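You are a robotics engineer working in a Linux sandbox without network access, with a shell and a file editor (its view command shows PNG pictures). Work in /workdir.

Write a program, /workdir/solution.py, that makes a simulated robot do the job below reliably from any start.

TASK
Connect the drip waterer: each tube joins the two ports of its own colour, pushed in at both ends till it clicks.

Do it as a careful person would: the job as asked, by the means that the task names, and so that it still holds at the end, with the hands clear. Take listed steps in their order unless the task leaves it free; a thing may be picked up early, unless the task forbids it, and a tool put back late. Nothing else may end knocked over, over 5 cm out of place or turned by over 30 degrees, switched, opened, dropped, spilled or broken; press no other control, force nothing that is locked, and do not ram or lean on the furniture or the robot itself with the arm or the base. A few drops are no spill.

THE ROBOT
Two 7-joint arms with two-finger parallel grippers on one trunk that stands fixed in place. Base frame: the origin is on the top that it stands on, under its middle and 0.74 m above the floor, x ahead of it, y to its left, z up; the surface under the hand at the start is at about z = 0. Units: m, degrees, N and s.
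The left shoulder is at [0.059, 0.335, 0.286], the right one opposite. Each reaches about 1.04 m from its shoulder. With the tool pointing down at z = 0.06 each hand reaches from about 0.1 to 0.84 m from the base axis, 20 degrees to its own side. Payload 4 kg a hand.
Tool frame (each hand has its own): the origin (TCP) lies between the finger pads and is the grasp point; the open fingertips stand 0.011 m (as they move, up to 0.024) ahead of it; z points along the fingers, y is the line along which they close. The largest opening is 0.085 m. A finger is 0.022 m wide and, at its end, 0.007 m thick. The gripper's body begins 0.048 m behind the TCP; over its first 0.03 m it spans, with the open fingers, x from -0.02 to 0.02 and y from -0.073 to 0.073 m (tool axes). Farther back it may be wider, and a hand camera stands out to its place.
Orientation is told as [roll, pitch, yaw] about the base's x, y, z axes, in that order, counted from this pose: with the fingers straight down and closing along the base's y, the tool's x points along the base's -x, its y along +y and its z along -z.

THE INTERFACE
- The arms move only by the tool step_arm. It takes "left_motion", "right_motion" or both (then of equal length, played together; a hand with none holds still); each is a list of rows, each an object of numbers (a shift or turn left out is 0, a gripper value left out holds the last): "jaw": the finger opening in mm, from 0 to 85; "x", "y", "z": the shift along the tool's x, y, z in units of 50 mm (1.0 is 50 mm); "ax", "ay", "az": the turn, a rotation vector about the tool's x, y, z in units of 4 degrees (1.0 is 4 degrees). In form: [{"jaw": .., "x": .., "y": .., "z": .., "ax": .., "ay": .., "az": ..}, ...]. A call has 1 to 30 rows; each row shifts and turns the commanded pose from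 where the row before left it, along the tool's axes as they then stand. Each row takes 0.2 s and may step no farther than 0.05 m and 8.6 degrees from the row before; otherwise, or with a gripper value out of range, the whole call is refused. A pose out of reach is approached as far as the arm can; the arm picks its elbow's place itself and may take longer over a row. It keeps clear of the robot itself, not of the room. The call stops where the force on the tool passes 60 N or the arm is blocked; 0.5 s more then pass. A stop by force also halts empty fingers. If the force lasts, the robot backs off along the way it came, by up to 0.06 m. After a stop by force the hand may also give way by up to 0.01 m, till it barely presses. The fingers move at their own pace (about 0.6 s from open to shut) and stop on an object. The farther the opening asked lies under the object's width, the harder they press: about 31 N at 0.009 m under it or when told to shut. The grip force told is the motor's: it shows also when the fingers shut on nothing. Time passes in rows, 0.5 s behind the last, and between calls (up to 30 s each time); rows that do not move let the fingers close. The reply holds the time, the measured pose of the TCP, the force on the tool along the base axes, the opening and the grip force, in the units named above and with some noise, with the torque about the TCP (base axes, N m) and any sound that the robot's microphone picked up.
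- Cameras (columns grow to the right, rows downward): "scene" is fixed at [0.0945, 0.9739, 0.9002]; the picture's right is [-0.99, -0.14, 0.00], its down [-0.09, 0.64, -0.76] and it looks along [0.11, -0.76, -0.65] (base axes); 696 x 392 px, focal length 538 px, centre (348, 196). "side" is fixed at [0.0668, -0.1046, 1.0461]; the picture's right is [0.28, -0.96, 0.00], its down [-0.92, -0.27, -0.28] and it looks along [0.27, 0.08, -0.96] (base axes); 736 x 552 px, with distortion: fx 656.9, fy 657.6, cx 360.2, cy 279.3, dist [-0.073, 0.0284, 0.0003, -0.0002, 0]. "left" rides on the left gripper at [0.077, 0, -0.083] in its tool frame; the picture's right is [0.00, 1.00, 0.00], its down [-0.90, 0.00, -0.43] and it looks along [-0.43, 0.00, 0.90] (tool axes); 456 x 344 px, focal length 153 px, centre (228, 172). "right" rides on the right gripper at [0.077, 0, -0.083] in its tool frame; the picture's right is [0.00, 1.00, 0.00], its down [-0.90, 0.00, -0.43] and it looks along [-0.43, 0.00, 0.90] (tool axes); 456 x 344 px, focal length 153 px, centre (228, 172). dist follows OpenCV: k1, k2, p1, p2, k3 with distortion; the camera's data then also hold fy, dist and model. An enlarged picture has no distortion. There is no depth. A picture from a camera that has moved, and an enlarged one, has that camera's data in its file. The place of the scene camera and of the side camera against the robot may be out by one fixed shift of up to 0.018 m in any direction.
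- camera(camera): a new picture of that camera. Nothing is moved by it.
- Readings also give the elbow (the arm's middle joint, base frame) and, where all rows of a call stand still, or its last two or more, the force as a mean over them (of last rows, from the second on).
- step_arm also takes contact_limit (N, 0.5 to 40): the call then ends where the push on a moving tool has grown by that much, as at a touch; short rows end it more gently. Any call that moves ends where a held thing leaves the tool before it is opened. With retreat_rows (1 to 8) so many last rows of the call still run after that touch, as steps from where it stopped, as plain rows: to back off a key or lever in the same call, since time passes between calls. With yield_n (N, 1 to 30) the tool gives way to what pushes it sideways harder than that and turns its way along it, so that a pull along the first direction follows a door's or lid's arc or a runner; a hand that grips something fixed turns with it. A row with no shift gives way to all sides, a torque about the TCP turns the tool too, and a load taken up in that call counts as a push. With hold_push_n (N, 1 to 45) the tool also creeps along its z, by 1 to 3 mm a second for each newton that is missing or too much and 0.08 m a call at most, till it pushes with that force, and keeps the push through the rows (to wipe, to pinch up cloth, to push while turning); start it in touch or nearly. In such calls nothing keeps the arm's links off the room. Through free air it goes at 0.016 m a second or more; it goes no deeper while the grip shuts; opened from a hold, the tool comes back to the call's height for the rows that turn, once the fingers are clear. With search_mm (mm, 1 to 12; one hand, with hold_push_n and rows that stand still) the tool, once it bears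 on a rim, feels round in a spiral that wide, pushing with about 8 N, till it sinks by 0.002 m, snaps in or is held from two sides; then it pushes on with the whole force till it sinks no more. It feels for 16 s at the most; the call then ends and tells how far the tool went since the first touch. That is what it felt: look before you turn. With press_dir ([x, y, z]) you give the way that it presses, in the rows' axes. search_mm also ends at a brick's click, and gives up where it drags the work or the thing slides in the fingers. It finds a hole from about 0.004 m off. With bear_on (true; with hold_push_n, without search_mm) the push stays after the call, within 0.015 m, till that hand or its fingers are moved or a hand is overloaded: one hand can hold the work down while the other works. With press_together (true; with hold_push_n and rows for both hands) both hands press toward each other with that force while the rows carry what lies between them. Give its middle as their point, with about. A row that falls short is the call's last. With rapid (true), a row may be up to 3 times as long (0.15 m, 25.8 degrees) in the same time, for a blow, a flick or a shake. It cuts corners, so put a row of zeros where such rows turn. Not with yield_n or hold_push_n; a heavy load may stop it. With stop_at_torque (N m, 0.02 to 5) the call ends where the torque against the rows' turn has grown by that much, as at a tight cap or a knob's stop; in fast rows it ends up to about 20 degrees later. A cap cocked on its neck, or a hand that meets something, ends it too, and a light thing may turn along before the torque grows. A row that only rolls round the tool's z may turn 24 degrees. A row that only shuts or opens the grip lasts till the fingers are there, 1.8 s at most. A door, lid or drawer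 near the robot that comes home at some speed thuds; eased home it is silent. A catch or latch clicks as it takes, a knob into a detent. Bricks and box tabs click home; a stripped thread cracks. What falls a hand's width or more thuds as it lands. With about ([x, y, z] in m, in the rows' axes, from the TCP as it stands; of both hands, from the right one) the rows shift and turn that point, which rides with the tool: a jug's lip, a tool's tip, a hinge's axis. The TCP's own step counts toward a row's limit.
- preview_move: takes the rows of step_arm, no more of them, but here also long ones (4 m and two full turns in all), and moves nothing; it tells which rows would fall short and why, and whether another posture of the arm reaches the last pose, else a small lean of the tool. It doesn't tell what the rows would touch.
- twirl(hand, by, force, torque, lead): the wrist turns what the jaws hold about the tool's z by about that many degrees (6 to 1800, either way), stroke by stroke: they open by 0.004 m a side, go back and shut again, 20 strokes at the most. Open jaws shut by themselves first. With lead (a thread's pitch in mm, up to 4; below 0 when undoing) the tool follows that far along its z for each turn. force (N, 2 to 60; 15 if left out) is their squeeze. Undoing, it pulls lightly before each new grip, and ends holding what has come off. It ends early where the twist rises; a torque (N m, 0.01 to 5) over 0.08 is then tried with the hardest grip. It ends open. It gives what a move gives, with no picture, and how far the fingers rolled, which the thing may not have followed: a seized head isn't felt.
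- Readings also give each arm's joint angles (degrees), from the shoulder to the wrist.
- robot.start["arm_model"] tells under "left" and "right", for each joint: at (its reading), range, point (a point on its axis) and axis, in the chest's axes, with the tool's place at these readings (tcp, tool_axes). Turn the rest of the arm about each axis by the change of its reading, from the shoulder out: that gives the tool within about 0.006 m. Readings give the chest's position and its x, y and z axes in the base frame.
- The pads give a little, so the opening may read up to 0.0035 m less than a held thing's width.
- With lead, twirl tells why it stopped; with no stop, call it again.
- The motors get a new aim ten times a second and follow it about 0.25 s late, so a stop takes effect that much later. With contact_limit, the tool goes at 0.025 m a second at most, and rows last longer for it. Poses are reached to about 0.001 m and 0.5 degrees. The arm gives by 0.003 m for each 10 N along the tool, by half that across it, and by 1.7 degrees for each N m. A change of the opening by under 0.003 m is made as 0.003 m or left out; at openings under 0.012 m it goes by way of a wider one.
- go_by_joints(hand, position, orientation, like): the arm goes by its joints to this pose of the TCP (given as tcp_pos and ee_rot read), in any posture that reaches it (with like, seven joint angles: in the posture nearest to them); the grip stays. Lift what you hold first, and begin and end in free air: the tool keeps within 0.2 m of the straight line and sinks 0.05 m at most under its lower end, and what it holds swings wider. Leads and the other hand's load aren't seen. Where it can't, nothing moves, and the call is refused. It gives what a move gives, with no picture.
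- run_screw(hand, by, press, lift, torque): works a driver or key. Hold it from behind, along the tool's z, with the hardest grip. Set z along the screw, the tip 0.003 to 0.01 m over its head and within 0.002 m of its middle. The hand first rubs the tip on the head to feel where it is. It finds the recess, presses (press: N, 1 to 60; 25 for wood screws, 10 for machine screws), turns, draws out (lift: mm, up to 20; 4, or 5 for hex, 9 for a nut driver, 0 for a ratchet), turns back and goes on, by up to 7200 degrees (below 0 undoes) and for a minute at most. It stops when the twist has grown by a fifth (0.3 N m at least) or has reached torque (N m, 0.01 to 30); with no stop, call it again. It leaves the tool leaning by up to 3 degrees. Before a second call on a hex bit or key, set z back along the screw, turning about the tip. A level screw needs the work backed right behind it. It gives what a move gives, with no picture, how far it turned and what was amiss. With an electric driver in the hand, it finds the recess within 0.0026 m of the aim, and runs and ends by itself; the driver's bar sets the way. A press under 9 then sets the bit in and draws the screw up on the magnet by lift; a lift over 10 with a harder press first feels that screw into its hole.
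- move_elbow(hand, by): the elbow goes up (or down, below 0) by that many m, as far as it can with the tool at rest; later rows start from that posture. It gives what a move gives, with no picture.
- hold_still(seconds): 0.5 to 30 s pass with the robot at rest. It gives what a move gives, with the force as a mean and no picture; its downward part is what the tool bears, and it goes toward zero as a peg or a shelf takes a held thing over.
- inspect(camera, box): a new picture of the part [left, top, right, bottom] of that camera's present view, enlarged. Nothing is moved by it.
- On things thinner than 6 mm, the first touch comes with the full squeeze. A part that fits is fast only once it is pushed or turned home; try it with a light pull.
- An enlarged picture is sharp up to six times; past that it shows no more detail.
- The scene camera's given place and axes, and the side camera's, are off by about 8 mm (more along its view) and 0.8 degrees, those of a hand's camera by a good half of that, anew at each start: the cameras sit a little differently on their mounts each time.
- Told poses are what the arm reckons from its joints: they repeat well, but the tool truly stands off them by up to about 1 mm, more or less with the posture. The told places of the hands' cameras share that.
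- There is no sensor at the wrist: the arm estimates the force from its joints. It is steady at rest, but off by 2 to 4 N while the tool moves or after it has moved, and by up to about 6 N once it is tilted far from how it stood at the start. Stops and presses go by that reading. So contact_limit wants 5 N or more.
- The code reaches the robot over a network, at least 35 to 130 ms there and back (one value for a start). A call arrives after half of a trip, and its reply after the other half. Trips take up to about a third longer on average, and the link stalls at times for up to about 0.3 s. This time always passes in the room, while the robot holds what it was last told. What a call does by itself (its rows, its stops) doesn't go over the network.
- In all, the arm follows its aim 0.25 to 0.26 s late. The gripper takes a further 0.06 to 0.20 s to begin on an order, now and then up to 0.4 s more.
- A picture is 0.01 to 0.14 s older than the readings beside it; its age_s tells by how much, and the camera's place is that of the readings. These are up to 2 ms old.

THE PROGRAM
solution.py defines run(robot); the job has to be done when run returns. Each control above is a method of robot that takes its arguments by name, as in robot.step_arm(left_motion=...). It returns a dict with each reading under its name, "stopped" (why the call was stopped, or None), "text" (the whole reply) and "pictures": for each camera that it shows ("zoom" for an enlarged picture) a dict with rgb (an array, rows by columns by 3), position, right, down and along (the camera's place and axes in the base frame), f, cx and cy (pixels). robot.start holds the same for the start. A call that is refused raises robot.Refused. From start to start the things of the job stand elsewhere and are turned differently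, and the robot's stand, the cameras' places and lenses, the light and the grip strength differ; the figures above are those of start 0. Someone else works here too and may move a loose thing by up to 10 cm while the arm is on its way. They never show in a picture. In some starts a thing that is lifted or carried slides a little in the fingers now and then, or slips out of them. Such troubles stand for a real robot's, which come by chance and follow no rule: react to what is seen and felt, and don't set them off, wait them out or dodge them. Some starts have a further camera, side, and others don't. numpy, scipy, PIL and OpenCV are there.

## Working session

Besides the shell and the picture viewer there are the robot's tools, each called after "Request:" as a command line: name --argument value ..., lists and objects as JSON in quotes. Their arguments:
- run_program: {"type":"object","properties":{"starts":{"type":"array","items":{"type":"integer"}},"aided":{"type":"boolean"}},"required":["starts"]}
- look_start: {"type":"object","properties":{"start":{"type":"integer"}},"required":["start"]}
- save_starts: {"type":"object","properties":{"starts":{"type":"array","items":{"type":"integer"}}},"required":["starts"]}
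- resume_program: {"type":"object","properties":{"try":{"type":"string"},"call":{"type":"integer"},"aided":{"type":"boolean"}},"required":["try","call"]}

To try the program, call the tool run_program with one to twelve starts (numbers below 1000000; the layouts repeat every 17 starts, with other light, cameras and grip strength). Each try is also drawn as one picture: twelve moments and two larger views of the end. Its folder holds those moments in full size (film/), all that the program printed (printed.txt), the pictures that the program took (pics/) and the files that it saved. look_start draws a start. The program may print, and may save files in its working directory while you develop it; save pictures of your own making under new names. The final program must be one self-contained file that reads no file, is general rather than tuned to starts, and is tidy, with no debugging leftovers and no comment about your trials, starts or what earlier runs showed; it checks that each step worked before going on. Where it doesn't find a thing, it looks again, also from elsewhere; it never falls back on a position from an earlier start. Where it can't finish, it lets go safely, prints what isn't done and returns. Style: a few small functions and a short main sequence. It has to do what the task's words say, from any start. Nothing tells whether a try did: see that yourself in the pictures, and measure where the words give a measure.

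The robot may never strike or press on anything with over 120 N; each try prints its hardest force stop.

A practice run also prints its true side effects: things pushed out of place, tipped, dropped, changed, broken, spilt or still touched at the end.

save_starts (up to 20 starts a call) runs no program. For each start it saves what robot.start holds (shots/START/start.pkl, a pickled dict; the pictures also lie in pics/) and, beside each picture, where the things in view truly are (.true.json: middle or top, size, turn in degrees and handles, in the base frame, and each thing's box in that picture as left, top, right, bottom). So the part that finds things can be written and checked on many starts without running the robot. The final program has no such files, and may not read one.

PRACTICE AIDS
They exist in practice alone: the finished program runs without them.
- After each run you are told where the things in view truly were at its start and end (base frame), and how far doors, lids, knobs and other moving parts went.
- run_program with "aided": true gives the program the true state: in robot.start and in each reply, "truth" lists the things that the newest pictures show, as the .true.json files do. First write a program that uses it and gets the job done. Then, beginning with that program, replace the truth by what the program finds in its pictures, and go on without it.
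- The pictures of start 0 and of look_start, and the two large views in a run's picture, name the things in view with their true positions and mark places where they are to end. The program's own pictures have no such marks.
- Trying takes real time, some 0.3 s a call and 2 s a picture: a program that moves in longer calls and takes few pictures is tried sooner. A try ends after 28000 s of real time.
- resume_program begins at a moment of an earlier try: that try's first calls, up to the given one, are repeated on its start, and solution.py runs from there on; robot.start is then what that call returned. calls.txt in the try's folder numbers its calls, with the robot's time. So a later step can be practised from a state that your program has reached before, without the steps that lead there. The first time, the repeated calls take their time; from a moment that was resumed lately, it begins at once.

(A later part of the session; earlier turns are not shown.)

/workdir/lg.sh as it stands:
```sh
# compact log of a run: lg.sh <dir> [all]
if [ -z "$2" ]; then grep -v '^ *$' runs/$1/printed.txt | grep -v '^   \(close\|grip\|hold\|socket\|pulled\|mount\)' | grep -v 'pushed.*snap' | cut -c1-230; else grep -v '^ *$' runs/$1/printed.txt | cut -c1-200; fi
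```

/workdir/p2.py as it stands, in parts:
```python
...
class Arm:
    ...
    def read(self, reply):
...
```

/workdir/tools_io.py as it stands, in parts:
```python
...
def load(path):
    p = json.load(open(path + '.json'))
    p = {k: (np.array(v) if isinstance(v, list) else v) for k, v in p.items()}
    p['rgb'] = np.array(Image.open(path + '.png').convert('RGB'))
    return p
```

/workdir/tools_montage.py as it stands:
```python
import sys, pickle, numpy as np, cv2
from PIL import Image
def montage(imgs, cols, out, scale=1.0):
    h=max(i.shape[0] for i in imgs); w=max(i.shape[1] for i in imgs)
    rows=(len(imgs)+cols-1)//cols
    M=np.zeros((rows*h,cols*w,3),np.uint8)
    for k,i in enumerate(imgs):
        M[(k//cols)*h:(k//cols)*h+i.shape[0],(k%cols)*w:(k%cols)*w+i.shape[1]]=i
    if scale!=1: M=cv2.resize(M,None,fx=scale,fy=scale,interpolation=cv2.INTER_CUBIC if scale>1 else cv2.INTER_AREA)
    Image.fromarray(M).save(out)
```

```bash
cd /workdir; sh lg.sh 025_start87 all | sed -n '1,30p;170,335p'
```

```text
   mount [ 0.0006 -0.0068 -0.0013 -0.0019  0.0037  0.0006  0.4804 -0.0549 -0.1078] 25 0.0002980067844772109
   canister at [ 0.495   0.1573 -5.7074] was None 
   left planter at [0.4768 0.3159 2.8171] was None 
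   right planter at [  0.5683  -0.2332 -13.1999] was None 
   nudge options [(-13, (0.79)), (-9, (0.75)), (-5, (0.73)), (-1, (0.73)), (3, (0.53)), (7, (0.67)), (11, (0.72))]
   nudge from [  0.5683  -0.2332 -13.1999] to [ 0.5598 -0.2701  2.8001] [-193.   -7.    0.]
   mount [ 0.0002 -0.0005 -0.0039 -0.0003 -0.0007  0.0025  0.4794 -0.0554 -0.1061] 25 0.00027590461004336277
   grip 0.0087 [-0.6  0.6  0.3] [0.3 0.2 0.9]
   slid [0.5274 9.5872 0.4383] [-0.6 11.5  0.2] 0.0108
   slid [2.4274 1.5872 0.5383] [ 2.9 12.5  0.8] 0.0093
   right planter at [ 0.5602 -0.2697  1.7534] was [  0.5683  -0.2332 -13.1999] 
connect green [ 0.456  -0.2298] to right planter right [-86.  10.   8.]
   close [ 1.1418 -0.0094] 0.8 0.94
   grip 0.0153 [ 0.2  0.1 -0.5] [ 0.2  0.2 -1.2]
   hold [-0.  -0.3  1.  -7.4  0.5] 0.86
   hold [-0.9 -0.5 -1.1 -6.5 -0.2] 0.88
   socket [-0.    0.75 -0.25] 0.88 1.0
   in [-7.   0.6 -0. ] [-5.3  0.4  0.6] 
   full [ 0.9  0.4 -0. ] [-11.2   0.2   3.6]
   pushed [ 0.8  0.3 -0.1] [-5.9 -0.3  1.1] snap
   pulled 0.2 2.5
   no plan for green [ 0.4294 -0.028 ] 83 pump left crowded None
   no plan for green [ 0.4294 -0.028 ] 83 pump right crowded None
   rest at [ 0.3  -0.16] 143 0.31
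shift green [ 0.4294 -0.028 ] 83 right [ 0.422  -0.0925] [-97. -10.   0.] 13 0
   grip 0.0045 [ 0.6  0.2 -0.1] [-0.5 -2.2 -0.1]
connect green [ 0.287  -0.1377] to pump left [116.  16.   0.]
   close [0.1251 1.5742] -2.2 0.92
   grip 0.0147 [ 0.1  0.  -0.6] [-2.4 -0.3 -0.5]
   hold [-0.1 -0.3 -0.2  0.8  0.4] 0.82
   pushed [ 0.2 -0.2  0. ] [-8.6  1.9  0.4] snap
   pulled 0.2 -1.4
   weak survey ['right planter', 'left planter', 'canister', 'pump'] [('white', ([0.4411, 0.0255]), -14, (0.66)), ('white', ([0.3558, 0.2135]), -118, (0.64)), ('white', ([0.3558, 0.2134]), -118, (0.64
connect yellow [ 0.3796 -0.3641] to right planter right [-67.  22.  -8.]
   close [-1.4908 -0.6507] -1.5 0.98
   grip 0.0153 [-0.4  0.2 -0.7] [ 2.6  0.2 -0.6]
   hold [-0.1  0.3  0.2  4.3  0.5] 0.83
   hold [-0.7 -1.5 -0.6  4.8  0.1] 0.89
   socket [0. 1. 0.] 0.94 1.0
   in [-6.7 -0.8 -0.1] [-4.5 -2.6  0.1] 
   full [-2.1  0.2 -2.2] [-18.4  -2.9   2.5]
   pushed [-2.4  0.1 -2.5] [-4.1 -1.1 -3.4] None
   pulled 0.1 2.5
   hold [ 0.3 -0.2  0.3  3.  -3.9] 0.87
   socket [-0.   2.   0.5] 0.96 1.0
   in [-7.7  0.4 -1.2] [-3.4 -1.  -3.7] 
   full [-1.3  0.9 -1.3] [-16.8  -1.    1.9]
   pushed [-1.5  0.8 -1.6] [-2.5  0.9 -4. ] None
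   pulled 0.2 2.9
   trouble: the yellow coupler did not click home
   rest at [ 0.38 -0.08] 2 0.24
   route 3 0.02
     > stopped in row 4 (right hand): the force on the tool changed by as much as was a None [ 0.3724 -0.0808  0.0291] [-0.5 -1.  -1. ] 1137.3
Setback: the yellow coupler did not click home
   weak survey ['right planter', 'left planter', 'canister', 'pump'] [('white', ([0.3534, 0.2113]), -114, (0.58)), ('white', ([0.3533, 0.2116]), -114, (0.58)), ('yellow', ([ 0.372 , -0.1205]), -4, (0.
connect yellow [ 0.3811 -0.1096] to right planter right [36. 16.  0.]
   close [-0.5998  1.5883] -7.6 0.81
   grip 0.0153 [-0.3 -0.2  2.4] [ 1.5 -5.   6. ]
   hold [ 2.5  0.4 -0.2  2.5  3.7] 0.77
   again 4.1 0.77
     > stopped in row 2 (right hand): the force on the tool changed by as much as was a None [ 0.3749 -0.1126  0.0297] [ 0.6 -2.4  3. ] 1186.2
   down [-3.7806 -0.8328  2.4977] [ 2.2 -2.3  3.2]
   trouble: the fingers met something on their way down
   rest at [ 0.38 -0.14] -32 0.29
     > stopped in row 4 (right hand): the force on the tool changed by as much as was a None [ 0.375  -0.1371  0.0316] [-0.1  0.9  0.8] 1199.4
Setback: the fingers met something on their way down
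   weak survey ['right planter', 'left planter', 'canister', 'pump'] [('white', ([0.3536, 0.2121]), -116, (0.56)), ('yellow', ([ 0.3633, -0.113 ]), 176, (0.68)), ('white', ([0.3556, 0.2313]), 84, (0.6
connect yellow [ 0.3871 -0.1053] to right planter left [19. 16.  0.]
   close [0.2006 1.9525] -4.9 0.81
   grip 0.0153 [-0.5 -1.5  2.8] [-1.1 -0.6  5.6]
   hold [ 0.9 -0.2  0.   5.2  3.7] 0.78
   route 3 0.02
   hold [ 0.4 -0.1  0.   3.6  0. ] 0.83
   socket [0.   3.25 1.25] 0.93 1.0
   in [-7.4 -0.5  0.1] [-4.9 -0.7  1. ] 
   full [-4.4 -1.   0.1] [-19.7   5.4   5.5]
   pushed [-4.7 -0.8 -0.2] [-6.5  0.6  1.8] None
   pulled 0.1 -0.1
   hold [-0.1 -0.1 -0.   3.5 -0.8] 0.83
   socket [0.   3.25 1.25] 0.94 1.0
   in [-7.3 -0.9  0.1] [-4.7  1.6 -1.4] 
   full [-4.7 -1.2  0.3] [-21.4   6.8   4. ]
   pushed [-5.  -0.9 -0.1] [-5.3  0.7 -0.4] None
   pulled 0.2 -0.2
   trouble: the yellow coupler did not click home
   rest at [ 0.38 -0.08] 2 0.24
   route 3 0.02
     > stopped in row 4 (left hand): the force on the tool changed by as much as was as None [ 0.3735 -0.0811  0.0311] [ 1.1 -1.6  1.3] 1302.1
Setback: the yellow coupler did not click home
   right planter at [ 0.5645 -0.2617  0.818 ] was [ 0.5596 -0.2642  1.7741] 
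   weak survey ['right planter', 'left planter', 'canister', 'pump'] [('white', ([0.3556, 0.2135]), -118, (0.64)), ('white', ([0.3555, 0.2134]), -118, (0.64)), ('yellow', ([ 0.3754, -0.1069]), 134, (0
connect red [0.3441 0.3979] to left planter left [69. 10.  8.]
   close [-2.3983 -0.5876] 0.3 0.94
   grip 0.0153 [ 0.3 -0.6 -0.1] [-1.4  0.7  0.3]
   hold [-0.6 -0.8 -0.2 -5.2  0.2] 0.83
   hold [ 0.5  0.9  0.  -4.6 -1. ] 0.82
   socket [ 0.    0.   -1.75] 0.93 1.0
   in [-6.1  0.4 -0.4] [-5.5  0.4 -0.4] 
   full [ 0.6  0.5 -0.2] [-12.5  -1.8   1.4]
   pushed [ 0.4  0.5 -0.4] [-3.7 -0.1 -1.8] snap
   pulled 0.2 2.8
   weak survey ['right planter', 'canister', 'pump'] [('white', ([0.358, 0.232]), 88, (0.65)), ('white', ([0.3583, 0.232 ]), 87, (0.65)), ('white', ([0.3556, 0.2122]), -117, (0.65)), ('white', ([0.355
connect red [ 0.2333 -0.1081] to pump right [-98.  22.   0.]
   close [-1.1004 -1.222 ] 0.2 0.97
   grip 0.0147 [ 0.6  0.5 -0.4] [-0.4 -1.5 -1.2]
   hold [-0.2 -0.3  0.7 -1.6  0.1] 0.85
   hold [-0.5 -0.8 -0.9  0.4  0.1] 0.82
   socket [-0.    0.25  0.  ] 0.96 1.0
   in [-7.1  0.1  0.3] [-7.  -1.2 -2.3] 
   full [0.6 0.1 0.2] [-16.3  -2.4   0.1]
   pushed [0.5 0.1 0.1] [-8.7 -1.8 -2.3] snap
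   pulled 0.1 -2.8
   weak survey ['right planter', 'canister'] [('white', ([0.3555, 0.2382]), -129, (0.54)), ('white', ([0.3529, 0.2362]), -128, (0.53)), ('yellow', ([ 0.3734, -0.1092]), -24, (0.71)), ('white', ([0.356
   no plan for white [0.3565 0.2314] 83 canister right crowded None
   no plan for white [0.3565 0.2314] 83 canister left crowded None
   rest at [0.4  0.16] 23 0.22
shift white [0.3565 0.2314] 83 left [0.3541 0.1866] [93. 10.  0.] 13 0
   grip 0.0045 [-0.   0.   0.2] [ 0.4 -0.3  0.4]
connect white [0.3817 0.2066] to canister left [61. 28.  0.]
   close [-3.246  -1.7161] -6.2 0.9
   grip 0.0147 [ 0.2 -0.3  0. ] [-0.9 -0.5 -0.3]
   hold [-0.5 -0.5 -0.1  0.6  0.6] 0.8
   hold [ 0.  -0.1  0.4  0.7 -0. ] 0.68
   socket [ 0.   -0.25 -0.75] 0.79 1.0
   in [-7.   0.   0.1] [-5.5  0.7 -2.7] 
   full [-0.3 -0.   0.4] [-16.7   0.8   1.3]
   pushed [-0.4  0.1  0.2] [-6.6 -0.5 -1.9] snap
   pulled 0.2 2.1
connect yellow [ 0.3876 -0.0992] to right planter left [-0. 16.  0.]
   close [-3.1464 -0.4904] 2.7 0.85
   grip 0.0153 [-0.6 -1.5  2.7] [-1.6 -1.8  5.4]
   hold [1.6 1.  0.  4.  0.9] 0.76
   route 3 0.02
   hold [-0.  -0.4  0.1  5.6  0.4] 0.8
   socket [ 0.    1.25 -1.  ] 0.94 1.0
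   in [-7.1 -0.8  0.4] [-5.7 -0.4  0.7] 
   full [-4.6 -1.3  0.2] [-18.5   5.6   5. ]
   pushed [-4.8 -1.1 -0.2] [-6.2  0.2  1.2] None
   pulled 0.4 0.8
   hold [-0.3 -0.2  0.   4.9 -0.8] 0.82
   socket [-0.    1.   -1.25] 0.92 1.0
   in [-7.1 -0.6  0.2] [-5.3  0.7 -0.7] 
   full [-3.7 -1.   0.6] [-18.3   7.    4. ]
   pushed [-4.  -0.7  0.2] [-5.2  0.3 -1.3] None
   pulled 0.4 1.1
   trouble: the yellow coupler did not click home
   rest at [ 0.38 -0.08] 1 0.24
   route 3 0.02
     > stopped in row 4 (left hand): the force on the tool changed by as much as was as None [ 0.3738 -0.0805  0.0314] [-1.   0.   2.5] 1654.3
Setback: the yellow coupler did not click home
connect yellow [ 0.386  -0.0987] to right planter right [-4. 22.  0.]
   close [-2.4872 -0.6677] 3.0 0.86
     > stopped in row 6 (right hand): the force on the tool changed by as much as was a None [ 0.3722 -0.0988  0.0302] [-0.5 -0.9  2.5] 1695.8
   grip 0.0153 [-1.3  0.3  2.8] [ 0.2 -2.8  3.1]
   hold [ 1.2 -1.7 -0.4  0.9  3. ] 0.67
   route 3 0.02
   hold [ 1.   0.4  0.   2.9 -2.8] 0.75
   socket [ 0.    0.75 -0.5 ] 0.84 1.0
     > stopped in row 7 (right hand): the force on the tool changed by as much as was a None [ 0.5281 -0.2221  0.0559] [-2.5  0.  -0.7] 1717.7
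   in [-10.4  -1.   -0.1] [-2.5  0.  -0.7] RIM
   pushed [-3.6 -0.6  2.6] [-1.6  1.5 -1.8] None
   pulled 2.7 2.0
   hold [-0.   1.4 -0.2  3.2 -2.9] 0.86
   socket [ 0.    0.75 -1.  ] 0.92 1.0
   in [-7.5 -0.4 -0.1] [-4.5 -0.1 -2.4] 
   full [-3.2 -0.1 -0.8] [-19.8  -1.3   3.7]
   pushed [-3.5 -0.3 -1.3] [-4.  -0.7 -2.4] None
   pulled 0.4 2.9
   trouble: the yellow coupler did not click home
   rest at [ 0.38 -0.08] 1 0.24
   route 3 0.02
Setback: the yellow coupler did not click home
connect yellow [ 0.3832 -0.1007] to right planter right [ 4. 16.  0.]
   close [-1.1292  0.1832] 0.5 0.87
     > stopped in row 5 (right hand): the force on the tool changed by as much as was a None [ 0.3735 -0.1014  0.0303] [ 0.7 -1.   0.5] 1785.1
   grip 0.0147 [-1.  -0.2  3.2] [ 1.3 -3.3  2. ]
   hold [ 1.8  0.7 -0.1  2.9  1.2] 0.8
   route 3 0.02
   hold [-0.7  0.4  0.2  2.5  0.3] 0.86
   socket [-0.    1.   -1.25] 0.87 1.0
   in [-7.   0.1 -0.4] [-5.  -0.9  1. ] 
   full [ 1.2  0.1 -0.4] [-13.9  -1.9   4.8]
   pushed [ 1.   0.1 -0.6] [-5.6 -2.1  1.6] snap
   pulled 0.1 1.8
Every tube has clicked home at both ends.
```

```bash
cd /workdir; cat t_pics.py mont.py; ls runs/025_start87 | head; ls runs/025_start87/pics | wc -l; sed -n 1,5p runs/025_start87/calls.txt | cut -c1-200
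```

```text
# list zoom pictures taken low, with camera height: t_pics.py run
import sys,glob,json
for f in sorted(glob.glob(f'runs/{sys.argv[1]}/pics/*_zoom.json'),key=lambda f:int(f.split('/')[-1].split('_')[0])):
    j=json.load(open(f)); n=int(f.split('/')[-1].split('_')[0])
    if j['position'][2]<0.3 and int(sys.argv[2])<=n<=int(sys.argv[3]): print(n,'(%.2f %.2f %.2f)'%tuple(j['position']),end='  ')
import sys, glob
from tools_montage import *
d, cols, scale = sys.argv[1], int(sys.argv[2]), float(sys.argv[3])
L=[]
for n in sys.argv[4:]:
    f=[g for g in sorted(glob.glob(f'{d}/pics/{int(n):03d}_*.png'))][0]
    i=np.array(Image.open(f).convert('RGB')); cv2.putText(i,n,(5,20),0,0.6,(255,255,0),2); L.append(i)
montage(L,cols,'tmp/a.png',scale)
calls.txt
film
film.png
pics
printed.txt
solution.py
800
1 2.4 s go_by_joints
2 4.2 s go_by_joints
3 6.5 s go_by_joints
4 8.5 s go_by_joints
5 9.7 s hold_still
```

```bash
cd /workdir; PYTHONPATH=. python t_pics.py 025_start87 380 800
```

```text
387 (0.39 -0.08 0.18)  402 (0.32 0.07 0.11)  407 (0.32 0.09 0.09)  412 (0.32 0.08 0.09)  418 (0.33 -0.02 0.11)  420 (0.33 -0.02 0.11)  451 (0.32 -0.18 0.15)  458 (0.32 -0.18 0.09)  465 (0.34 -0.09 0.11)  466 (0.34 -0.09 0.11)  497 (0.39 0.13 0.15)  504 (0.38 0.13 0.09)  511 (0.34 0.02 0.12)  512 (0.34 0.02 0.12)  559 (0.36 0.11 0.16)  588 (0.31 0.12 0.18)  602 (0.33 0.09 0.11)  607 (0.32 0.05 0.07)  612 (0.32 0.06 0.07)  618 (0.34 0.17 0.09)  621 (0.33 0.16 0.08)  622 (0.33 0.16 0.08)  647 (0.38 0.15 0.15)  660 (0.30 0.15 0.08)  666 (0.29 0.14 0.07)  671 (0.30 0.14 0.07)  676 (0.34 0.16 0.09)  677 (0.34 0.16 0.09)  684 (0.36 0.16 0.09)  689 (0.34 0.16 0.09)  690 (0.34 0.16 0.09)  698 (0.35 0.16 0.08)  739 (0.38 -0.16 0.15)  746 (0.38 -0.17 0.08)  752 (0.34 -0.13 0.11)  753 (0.34 -0.13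 0.11)  800 (0.34 -0.26 0.14)  
```

```bash
cd /workdir; ls runs/025_start87/pics | sort -n | tail -3; wc -l runs/025_start87/calls.txt; awk '$2>1040 && $2<1140' runs/025_start87/calls.txt | grep -v inspect | head -70 | tr '\n' ';'; ls runs/025_start87/film
```

```text
1377_zoom.png
1378_zoom.json
1378_zoom.png
1314 runs/025_start87/calls.txt
710 1040.3 s go_by_joints;711 1041.5 s hold_still;718 1047.2 s go_by_joints;719 1048.4 s hold_still;726 1052.6 s go_by_joints;727 1054.7 s go_by_joints;728 1055.9 s hold_still;735 1061.6 s go_by_joints;736 1063.3 s go_by_joints;737 1065.2 s go_by_joints;738 1067.8 s go_by_joints;739 1070.3 s go_by_joints;740 1071.8 s step_arm;741 1073.8 s go_by_joints;742 1075.0 s hold_still;744 1076.7 s step_arm;745 1079.7 s step_arm;746 1080.8 s hold_still;747 1082.5 s step_arm;748 1083.6 s hold_still;749 1084.8 s step_arm;751 1089.5 s step_arm;752 1091.2 s go_by_joints;753 1093.3 s go_by_joints;754 1096.0 s step_arm;755 1097.2 s hold_still;758 1099.0 s step_arm;759 1100.1 s hold_still;760 1100.9 s step_arm;761 1103.1 s step_arm;762 1105.3 s step_arm;763 1106.1 s step_arm;764 1106.9 s step_arm;766 1110.1 s step_arm;767 1111.2 s step_arm;768 1112.4 s hold_still;771 1114.1 s step_arm;772 1115.2 s hold_still;773 1116.1 s step_arm;774 1118.3 s step_arm;775 1120.7 s step_arm;776 1121.5 s step_arm;777 1122.3 s step_arm;779 1125.6 s step_arm;780 1128.9 s step_arm;781 1130.6 s go_by_joints;782 1132.0 s go_by_joints;783 1133.3 s go_by_joints;784 1137.3 s step_arm;785 1138.7 s step_arm;786 1139.9 s step_arm;00_0s.png
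01_58s.png
02_107s.png
03_178s.png
04_275s.png
05_427s.png
06_651s.png
07_801s.png
08_990s.png
09_1222s.png
10_1505s.png
11_1827s.png
```

View /workdir/runs/025_start87/film.png

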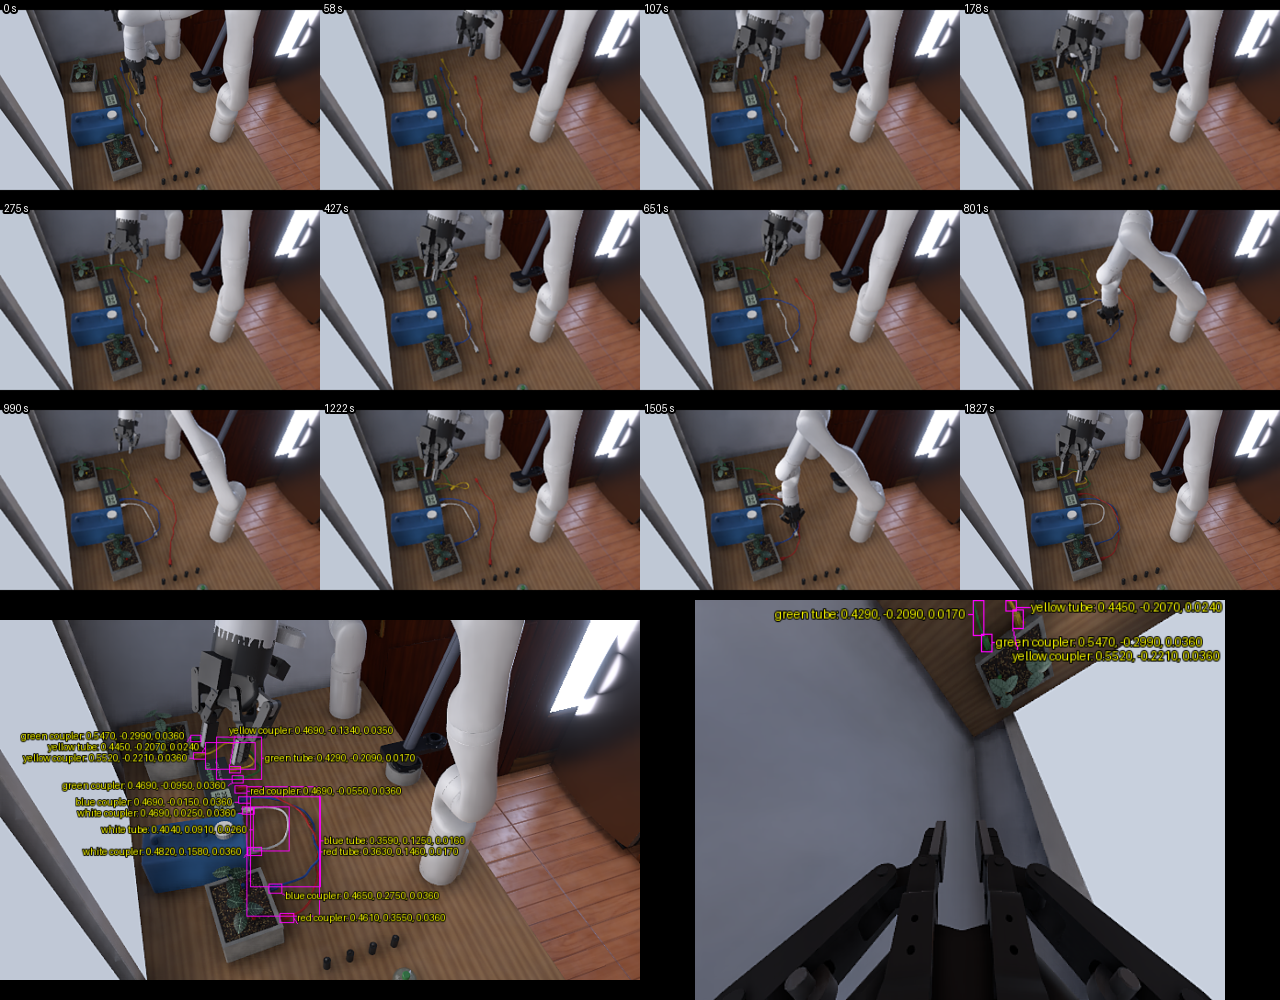

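```bash
cd /workdir; PYTHONPATH=. python t_pics.py 025_start87 790 1400
```

```text
800 (0.34 -0.26 0.14)  807 (0.35 -0.26 0.08)  813 (0.41 -0.22 0.10)  814 (0.41 -0.22 0.10)  823 (0.43 -0.22 0.10)  827 (0.41 -0.22 0.10)  828 (0.41 -0.22 0.10)  836 (0.43 -0.22 0.10)  878 (0.30 -0.17 0.15)  885 (0.29 -0.16 0.09)  933 (0.29 -0.14 0.15)  940 (0.29 -0.13 0.09)  947 (0.41 -0.23 0.11)  948 (0.41 -0.23 0.11)  956 (0.43 -0.22 0.11)  960 (0.41 -0.23 0.11)  961 (0.41 -0.23 0.11)  970 (0.43 -0.23 0.11)  1013 (0.32 0.31 0.16)  1020 (0.32 0.30 0.10)  1027 (0.34 0.33 0.12)  1028 (0.34 0.33 0.12)  1076 (0.25 0.00 0.14)  1084 (0.25 0.00 0.08)  1091 (0.33 -0.05 0.10)  1092 (0.33 -0.05 0.10)  1138 (0.36 0.09 0.16)  1168 (0.33 0.10 0.13)  1175 (0.31 0.11 0.06)  1181 (0.34 0.16 0.09)  1182 (0.34 0.16 0.09)  1209 (0.29 -0.10 0.15)  1216 (0.28 -0.11 0.09)  1223 (0.42 -0.22 0.11)  1224 (0.42 -0.22 0.11)  1232 (0.44 -0.22 0.11)  1236 (0.42 -0.22 0.11)  1237 (0.42 -0.22 0.11)  1245 (0.44 -0.22 0.11)  1282 (0.28 -0.09 0.14)  1289 (0.27 -0.10 0.08)  1296 (0.41 -0.22 0.10)  1297 (0.41 -0.22 0.10)  1304 (0.43 -0.22 0.12)  1308 (0.41 -0.21 0.10)  1309 (0.41 -0.21 0.10)  1317 (0.43 -0.21 0.11)  1343 (0.28 -0.11 0.15)  1350 (0.28 -0.11 0.09)  1357 (0.42 -0.21 0.11)  1358 (0.42 -0.21 0.11)  
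```

```bash
cd /workdir; PYTHONPATH=. python mont.py runs/025_start87 3 0.55 813 814 823 947 948 956 1223 1232 1317 1350 1357 1358; python -c "
from PIL import Image; print(Image.open('/workdir/tmp/a.png').size)"
```

```text
(1368, 688)Traceback (most recent call last):
  File "/workdir/mont.py", line 2, in <module>
    from tools_montage import *
  File "/workdir/tools_montage.py", line 1, in <module>
    import sys, pickle, numpy as np, cv2
ModuleNotFoundError: No module named 'cv2'
```

View /workdir/tmp/a.png

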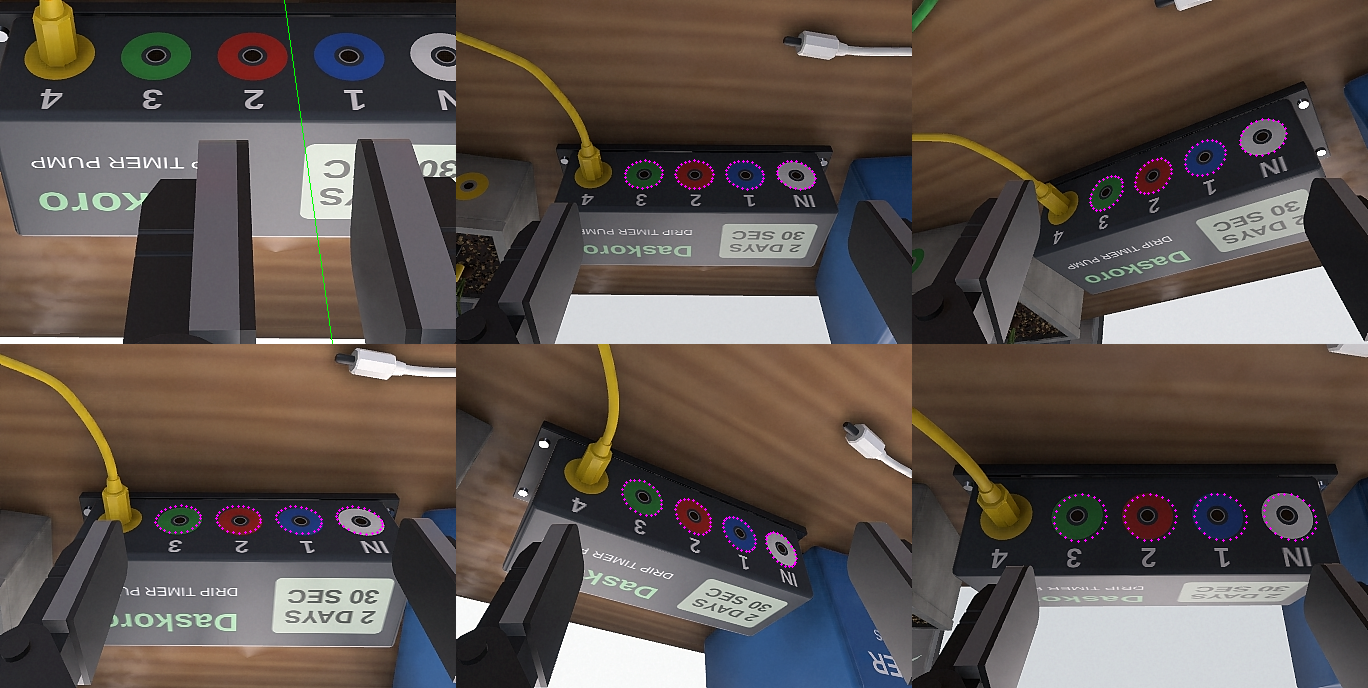

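```bash
cd /workdir; echo $PYTHONPATH; python mont.py runs/025_start87 4 0.75 813 814 823 947 948 956 1223 1232 1317 1350 1357 1358
```

```text
(no output)
```

View /workdir/tmp/a.png

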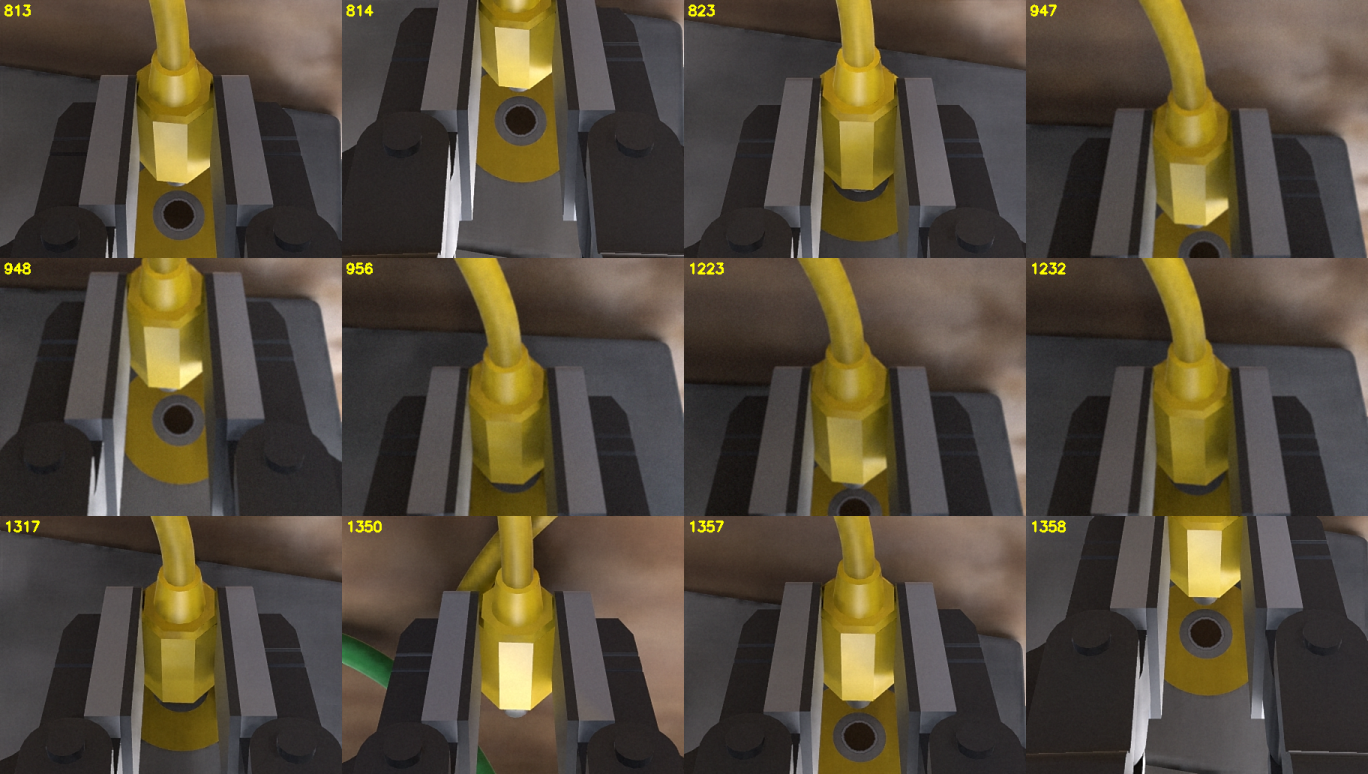

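```bash
cd /workdir; cp solution.py tmp/sol_keep.py; ls shots/0/pics 2>/dev/null | head; python - <<'E'
import json,glob
f=glob.glob('/workdir/shots/*/pics/*scene*.true.json')[0]
j=json.load(open(f)); print(type(j)); 
for t in (j if isinstance(j,list) else j.get('things',j))[:30]:
    print({k:v for k,v in t.items() if k!='box'} if 'planter' in str(t) or 'yellow' in str(t) else '', end='')
E
cat > solution.py <<'E'
import numpy as np
from scipy.spatial.transform import Rotation
FD=np.diag([-1.,1,-1])
def run(robot):
    r=robot.start; h='right'
    def show(tag,r):
        p=robot.camera(camera=h)
        T=[(t['name'],t.get('middle') or t.get('top'),t.get('turn')) for t in p.get('truth',[]) if ('planter' in t['name'] and (t.get('middle') or t.get('top'))[1]<0) or t['name']=='yellow coupler']
        print(tag,r[h+'_tcp_pos'],r[h+'_ee_rot'],r[h+'_force'],r[h+'_torque'],r.get('heard'),T)
    A=Rotation.from_euler('xyz',r[h+'_ee_rot'],degrees=True).as_matrix()@FD
    d=A.T@np.array([np.cos(np.radians(1.75)),np.sin(np.radians(1.75)),0])
    show('start',r)
    for k in range(12):
        s=0.004 if k<2 else 0.0015
        r=robot.step_arm(**{h+'_motion':[dict(zip('xyz',(d*s/0.05).tolist())),{},{},{}]})
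        show(k,r)
E
```

```text
000_left.json
000_left.png
000_left.true.json
000_right.json
000_right.png
000_right.true.json
000_scene.json
000_scene.png
000_scene.true.json
000_side.json
<class 'dict'>
{'name': 'yellow tube', 'centre': [0.375, -0.187, 0.006], 'corners': [[0.377, -0.052, 0.007], [0.378, -0.322, 0.007], [0.378, -0.322, 0.007], [0.377, -0.052, 0.007]], 'top_z': 0.008}{'name': 'yellow coupler', 'centre': [0.379, -0.032, 0.007], 'size': [0.015, 0.015, 0.043], 'yaw': -8.0, 'tilt': 90, 'foot_top_z': [0.0, 0.015]}{'name': 'yellow coupler', 'centre': [0.378, -0.341, 0.007], 'size': [0.015, 0.015, 0.043], 'yaw': 146.0, 'tilt': 90, 'foot_top_z': [0.0, 0.015]}{'name': 'silver dragon planter', 'centre': [0.512, -0.278, 0.077], 'size': [0.16, 0.13, 0.153], 'yaw': -105.0, 'tilt': 0, 'foot_top_z': [0.0, 0.153]}
```

Request:
resume_program --try "025_start87" --call 760 --aided true

```text
start 87: the program crashed; ended at 1101 s after 1 calls; force stops 0; side effects: dw tube yellow b is still touched; picture: runs/026_start87/film.png
truly, at the start (base frame, m): red tube middle [0.286, 0.124, 0.003]; red coupler middle [0.341, 0.398, 0.007], turned -13.0 degrees; red coupler middle [0.231, -0.15, 0.007], turned -13.0 degrees; blue tube middle [0.414, -0.04, 0.003]; blue coupler middle [0.418, 0.209, 0.007], turned -3.0 degrees; blue coupler middle [0.409, -0.29, 0.007], turned -3.0 degrees; green tube middle [0.443, -0.046, 0.004]; green coupler middle [0.43, 0.138, 0.007], turned 3.0 degrees; green coupler middle [0.457, -0.23, 0.007], turned 3.0 degrees; yellow tube middle [0.378, -0.216, 0.004]; yellow coupler middle [0.375, -0.061, 0.007], turned 0.0 degrees; yellow coupler middle [0.382, -0.37, 0.007], turned 0.0 degrees; white tube middle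 [0.383, 0.171, 0.004]; white coupler middle [0.379, 0.315, 0.007], turned 0.0 degrees; white coupler middle [0.386, 0.027, 0.007], turned 0.0 degrees; water canister middle [0.607, 0.143, 0.083], turned -97.0 degrees
truly, at the end (base frame, m): red tube middle [0.247, 0.142, 0.003]; red coupler middle [0.342, 0.399, 0.007], turned -20.0 degrees; red coupler middle [0.232, -0.128, 0.007], turned 3.0 degrees; blue tube middle [0.356, 0.124, 0.017]; blue coupler middle [0.465, 0.275, 0.036], turned -82.0 degrees; blue coupler middle [0.469, -0.014, 0.036], turned -57.0 degrees; green tube middle [0.428, -0.211, 0.022]; green coupler middle [0.469, -0.095, 0.036], turned -173.0 degrees; green coupler middle [0.545, -0.302, 0.036], turned -92.0 degrees; yellow tube middle [0.428, -0.202, 0.025]; yellow coupler middle [0.47, -0.135, 0.036], turned 67.0 degrees; yellow coupler middle [0.535, -0.223, 0.036], turned -84.0 degrees; white tube middle [0.376, 0.097, 0.015]; white coupler middle [0.356, 0.232, 0.008], turned 171.0 degrees; white coupler middle [0.469, 0.025, 0.036], turned 41.0 degrees; silver dragon planter middle [0.623, -0.264, 0.077], turned -91.0 degrees
Traceback (most recent call last):
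  File "solution.py", line 12, in run
    show('start',r)
    ~~~~^^^^^^^^^^^
  File "solution.py", line 8, in show
    T=[(t['name'],t.get('middle') or t.get('top'),t.get('turn')) for t in p.get('truth',[]) if ('planter' in t['name'] and (t.get('middle') or t.get('top'))[1]<0) or t['name']=='yellow coupler']
                                                                                                                           ~~~~~~~~~~~~~~~~~~~~~~~~~~~~~~~~~^^^
TypeError: 'NoneType' object is not subscriptable
```

```bash
cd /workdir; python - <<'E'
s=open('solution.py').read()
s=s.replace("""(t['name'],t.get('middle') or t.get('top'),t.get('turn')) for t in p.get('truth',[]) if ('planter' in t['name'] and (t.get('middle') or t.get('top'))[1]<0) or t['name']=='yellow coupler']""","""(t['centre'],t.get('yaw'),t.get('tilt')) for t in p.get('truth',[]) if ('planter' in t['name'] or t['name']=='yellow coupler') and t['centre'][1]<-0.2]""")
open('solution.py','w').write(s)
E
sed -n 1,260p p1.py
```

```text
"""Connect the drip waterer: push both couplers of every tube into the two ports of its colour.

Lengths are in metres and angles in degrees. A lean is (yaw, tilt, roll) of a hand; a pose is (x, y, yaw).
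"""
import itertools
from collections import Counter, namedtuple
from contextlib import contextmanager

import cv2
import numpy as np
from scipy import ndimage
from scipy.optimize import least_squares, minimize
from scipy.spatial.transform import Rotation

UP = np.array([0.0, 0.0, 1.0])
FINGERS_DOWN = np.diag([-1.0, 1.0, -1.0])
# Hue and its spread for each tube, shortest first, so that later tubes lie round the earlier ones.
HUES = {"white": None, "yellow": (52, 15), "blue": (223, 16), "green": (131, 25), "red": (0, 12)}
PORT_HEIGHT, RING_OUTER, RING_INNER = 0.036, 0.0147, 0.0059
COUPLER_RADIUS, COUPLER_HALF, STEM_LENGTH, TUBE_RADIUS = 0.0075, 0.012, 0.011, 0.003
RIM_OFFSET, RIM_WIDTH, SOIL_HEIGHT = 0.076, 0.008, 0.0685

End = namedtuple("End", "colour centre yaw")
# How a coupler sits in the fingers: its middle in the tool's axes, and the tilt of the hand at which it is level.
Hold = namedtuple("Hold", "offset tilt")


class Setback(Exception):
    """A step did not work; the hand lets go and the job is looked over again."""


# ---------------------------------------------------------------- geometry

def heading(yaw):
    return np.array([np.cos(np.radians(yaw)), np.sin(np.radians(yaw)), 0.0])


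def frame(yaw):
    """Rows: ahead, left and up for something that faces along yaw."""
    return np.array([heading(yaw), heading(yaw + 90), UP])


def attitude(yaw, tilt, roll):
    """Tool axes for a hand that faces along yaw, leans back by tilt and rolls about that heading."""
    return Rotation.from_euler("yxz", [-tilt, roll, yaw], degrees=True).as_matrix() @ FINGERS_DOWN


def ramp(x, zero, one):
    return np.clip((x - zero) / (one - zero), 0, 1)


def lattice(*axes):
    return np.stack(np.meshgrid(*axes, indexing="ij"), -1).reshape(-1, len(axes))


def circles(yaw, radii, angles):
    """Points (angles by radii by 3) on upright circles that face along yaw; angle 0 is the top."""
    angles = np.radians(angles)[:, None]
    return (np.cos(angles) * UP - np.sin(angles) * heading(yaw + 90))[:, None] * np.asarray(radii)[:, None]


def barrel(*sections):
    """Corners of an eight-sided body along x, from its (x, half width) sections."""
    angles = np.radians(np.arange(22.5, 360, 45))
    return np.array([[x, r * 1.082 * np.cos(a), r * 1.082 * np.sin(a)] for x, r in sections for a in angles])


BODY = barrel((-0.012, 0.0065), (-0.011, 0.0075), (0.011, 0.0075), (0.012, 0.0065))
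BOOT = barrel((-0.020, 0.0037), (-0.012, 0.0046))
STEM = barrel((0.012, 0.0028), (0.022, 0.0028), (0.023, 0.002))
TAIL = barrel((-0.040, 0.008), (-0.020, 0.0037))


def facet_edges():
    """The edges of a coupler that show from behind, and last three lines across its smooth top, as pairs of points."""
    def rim(x, radius, first=-67.5, last=67.5):
        angles = np.radians(np.arange(first, last + 1, 45))
        return np.c_[np.full(len(angles), x), radius * np.sin(angles), radius * np.cos(angles)]

    rear, front = rim(-0.011, 0.0081), rim(0.011, 0.0081)
    lines = [rear, front, (rear[1], front[1]), (rear[2], front[2]), rim(-0.011, 0.0081, 112.5, 157.5), rim(-0.011, 0.0081, -157.5, -112.5),
             rim(-0.012, 0.007), rim(-0.02, 0.0039, -45, 45), rim(-0.02, 0.0039, 80, 125), rim(-0.02, 0.0039, -125, -80), rim(-0.008, 0.0081)]
    return np.array([pair for line in lines for pair in zip(line, line[1:])])


EDGES = facet_edges()


class Station:
    """A thing with ports. Its pose is that of the middle of the face that bears them, looking into it."""

    def __init__(self, name, ports, blocks, least_tilt=10, leeway=0.15):
        self.name, self.ports, self.least_tilt, self.leeway = name, ports, least_tilt, leeway
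        self.blocks = [((near, -half, 0), (far, half, top)) for near, far, half, top in blocks]
        self.joined, self.failures = set(), Counter()
        self.pose = self.home = None
        self.handled = False

    def open_ports(self):
        return [colour for colour in self.ports if colour not in self.joined]

    def update(self, pose, colours):
        """Take over a newly seen pose if the station has moved; home is where it stood before the robot moved it."""
        moved = np.inf if self.pose is None else max(np.linalg.norm(self.port(c, pose) - self.port(c)) for c in colours)
        if moved > 0.025 and not self.handled:
            self.home = pose
        if moved > 0.005:
            log("  ", self.name, "at", pose, "was", self.pose, "" if self.handled or moved < 0.015 or moved > 1 else "SOMEONE")  #D
            self.pose = pose
        self.handled = False

    def at(self, local, pose=None):
        """Points given in this station's own axes, as places in the room."""
        x, y, yaw = self.pose if pose is None else pose
        return np.asarray(local) @ frame(yaw) + [x, y, 0]

    def port(self, colour, pose=None):
        return self.at([0, self.ports[colour], PORT_HEIGHT], pose)

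    def boxes(self):
        plugs = [((-0.032, self.ports[c] - COUPLER_RADIUS, PORT_HEIGHT - COUPLER_RADIUS),
                  (0, self.ports[c] + COUPLER_RADIUS, PORT_HEIGHT + COUPLER_RADIUS)) for c in self.joined]
        return np.array(self.blocks + plugs)

    def gap(self, points, pose=None):
        """The least distance from these points to the station; below zero where one is inside."""
        x, y, yaw = self.pose if pose is None else pose
        local = ((points - [x, y, 0]) @ frame(yaw).T)[:, None]
        boxes = self.boxes()
        beyond = np.maximum(boxes[:, 0] - local, local - boxes[:, 1])
        return (np.linalg.norm(np.maximum(beyond, 0), axis=-1) + np.minimum(beyond.max(-1), 0)).min()


def make_stations():
    """The kit: where each port sits to the left of its face's middle, and blocks (near, far, half width, top)."""
    planter = [(0, 0.13, 0.08, 0.075), (0.03, 0.13, 0.08, 0.155)]
    return [Station("pump", {"white": 0.08, "blue": 0.04, "red": 0.0, "green": -0.04, "yellow": -0.08}, [(0, 0.075, 0.104, 0.072)], leeway=0.005),
            Station("canister", {"white": 0.0}, [(0, 0.23, 0.055, 0.128), (0.01, 0.21, 0.025, 0.166)], least_tilt=25),
            Station("left planter", {"red": 0.04, "blue": -0.04}, planter),
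            Station("right planter", {"yellow": 0.04, "green": -0.04}, planter)]


# ---------------------------------------------------------------- seeing

def values_at(image, pixels):
    """An image's values between its pixels; zero outside it."""
    flat = np.resize((pixels - 0.5).astype(np.float32), (pixels.size // 2048 + 1, 1024, 2))
    values = cv2.remap(np.asarray(image, np.float32), flat, None, cv2.INTER_LINEAR)
    return values.reshape(-1, *image.shape[2:])[:pixels.size // 2].reshape(pixels.shape[:-1] + image.shape[2:])


def white_balance(rgb):
    """The gains that undo a hand camera's dimness and its colour cast, judged by the bluish black gripper at the foot of its picture."""
    pixels = rgb[len(rgb) * 3 // 4:].reshape(-1, 3).astype(np.float32)
    dark = pixels[np.argsort(pixels.sum(1))][len(pixels) // 7:len(pixels) * 3 // 7]
    gains = np.float32([1.015, 1.0, 1.1]) / (dark.mean(0) + 0.1)
    return gains / gains.min() * np.float32(np.clip(90 / (np.median(rgb[:len(rgb) // 2]) + 1), 1, 3))


class View:
    """A hand camera's picture, with its pose corrected for how the camera sits on its mount."""

    def __init__(self, picture, mount):
        self.picture, self.rgb, self.tints = picture, picture["rgb"], {}
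        told = np.column_stack([picture["right"], picture["down"], picture["along"]])
        self.origin = picture["position"] + told @ mount[:3]
        self.axes = (Rotation.from_matrix(told) * Rotation.from_rotvec(mount[3:])).as_matrix()
        self.f, self.centre = picture["f"], np.array([picture["cx"], picture["cy"]])

    def project(self, points):
        local = (points - self.origin) @ self.axes
        return self.centre + self.f * local[..., :2] / np.maximum(local[..., 2:], 1e-3)

    def onto(self, pixels, point, normal):
        """Where the rays through these pixels meet a plane."""
        flat = (pixels - self.centre) / self.f
        rays = np.concatenate([flat, np.ones_like(flat[..., :1])], -1) @ self.axes.T
        return self.origin + rays * ((point - self.origin) @ normal / (rays @ normal))[..., None]

    def sample(self, image, points):
        """Values of an image of this view at points in the room."""
        return values_at(image, self.project(points))

    def tint(self, colour):
        """How much each pixel looks like this colour, from 0 to 1."""
        if not self.tints:
            smooth = cv2.GaussianBlur(np.minimum(self.rgb / 255, 1), (0, 0), 0.7)
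            hue, saturation, value = cv2.split(cv2.cvtColor(smooth, cv2.COLOR_RGB2HSV))
            for name, band in HUES.items():
                if band is None:
                    self.tints[name] = ramp(saturation, 0.28, 0.18) * ramp(value, 0.25, 0.40)
                else:
                    off = np.abs((hue - band[0] + 180) % 360 - 180)
                    self.tints[name] = ramp(off, band[1] + 3, band[1] - 3) * ramp(saturation, 0.25, 0.42) * ramp(value, 0.06, 0.12)
        return self.tints[colour]

    def blank(self, station):
        """Take a station out of the tints, so that it is not mistaken for anything else."""
        for (low, high), colour in itertools.product(station.boxes(), HUES):
            corners = self.project(station.at(lattice(*zip(low - 0.002, high + 0.002))))
            cv2.fillConvexPoly(self.tint(colour), cv2.convexHull(corners.astype(np.int32)), 0)


def spot_rings(view, colour):
    """The likeliest open ports of this colour in a picture, as (score, centre)."""
    tint = view.tint(colour)
    places = lattice(np.arange(0.3, 0.72, 0.002), np.arange(-0.48, 0.48, 0.002), [PORT_HEIGHT])
    places = places[(view.sample(tint, places[:, None] + [0.01 * UP, -0.01 * UP]) > 0.3).all(1)]
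    places = places[view.sample(view.rgb, places).max(1) < 0.8 * view.sample(view.rgb, places + 0.01 * UP).max(1)]
    if len(places) == 0:
        return []
    scores = np.zeros(len(places))
    for yaw in range(-30, 31, 10):
        points = places[:, None, None] + circles(yaw, [0.002, 0.0085, 0.012, 0.019], np.arange(0, 360, 30))
        rgb, coloured = view.sample(view.rgb, points), view.sample(tint, points)
        paint = np.median(rgb[:, :, 1:3], (1, 2), keepdims=True) + 1
        alike = (coloured * ramp(np.linalg.norm(rgb - paint, axis=-1) / np.linalg.norm(paint, axis=-1), 0.35, 0.15)).mean(1)
        scores = np.maximum(scores, coloured[..., 1:3].mean((1, 2)) * (1 - alike[:, 0]) * (1 - alike[:, 3]))
    found = []
    while scores.max() > 0.55 and len(found) < 4:
        found.append((scores.max(), places[scores.argmax()]))
        scores[np.linalg.norm(places - found[-1][1], axis=1) < 0.02] = 0
    return found


def ring_edges(view, centre, yaw):
    """Pixels on the outer and inner rim of a port's ring, and the radius that each should have."""
    angles = np.arange(0, 360, 7.5)
    paint = np.median(view.sample(view.rgb, centre + circles(yaw, [0.009, 0.011], angles)), (0, 1))
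    pixels, radii = [], []
    for radius, span in ((RING_OUTER, 0.0035), (RING_INNER, -0.002)):
        points = centre + circles(yaw, radius + np.linspace(-span, span, 41), angles)
        change = np.linalg.norm(view.sample(view.rgb, points) - paint, axis=-1)
        slope = ndimage.gaussian_filter1d(change, 2.5, axis=1, order=1)
        k = slope.argmax(1)
        sound = (k > 2) & (k < 38) & (change[:, 0] < 0.3 * np.linalg.norm(paint)) & (slope.max(1) > 0.8)
        pixels.append(view.project(points[np.arange(len(k)), k])[sound])
        radii.append(np.full(sound.sum(), radius))
    return np.concatenate(pixels), np.concatenate(radii)


def ring_misfit(view, edges, centre, yaw):
    """How far, in millimetres, each of these edge pixels lies off its rim."""
    return (np.linalg.norm(view.onto(edges[0], centre, heading(yaw)) - centre, axis=1) - edges[1]) * 1000


def fit_rings(view, station, pose, centres):
    """A station's pose from the rims of its rings, given roughly as {colour: centre}, and the share of rim that fits."""
    for _ in range(4):
        edges = {colour: ring_edges(view, centre, pose[2]) for colour, centre in centres.items()}
        if sum(len(radii) for _, radii in edges.values()) < 20:
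            return pose, 0.0
        fit = least_squares(lambda p: np.concatenate([ring_misfit(view, e, station.port(c, p), p[2]) for c, e in edges.items()]),
                            pose, loss="soft_l1", f_scale=0.3, x_scale=[0.001, 0.001, 1])
        pose, centres = fit.x, {colour: station.port(colour, fit.x) for colour in centres}
    return pose, (np.abs(fit.fun) < 1.0).sum() / (96 * len(centres))


def locate(view, station):
    """The pose of a station from its open ports in a picture, and the colours of the ports seen."""
```

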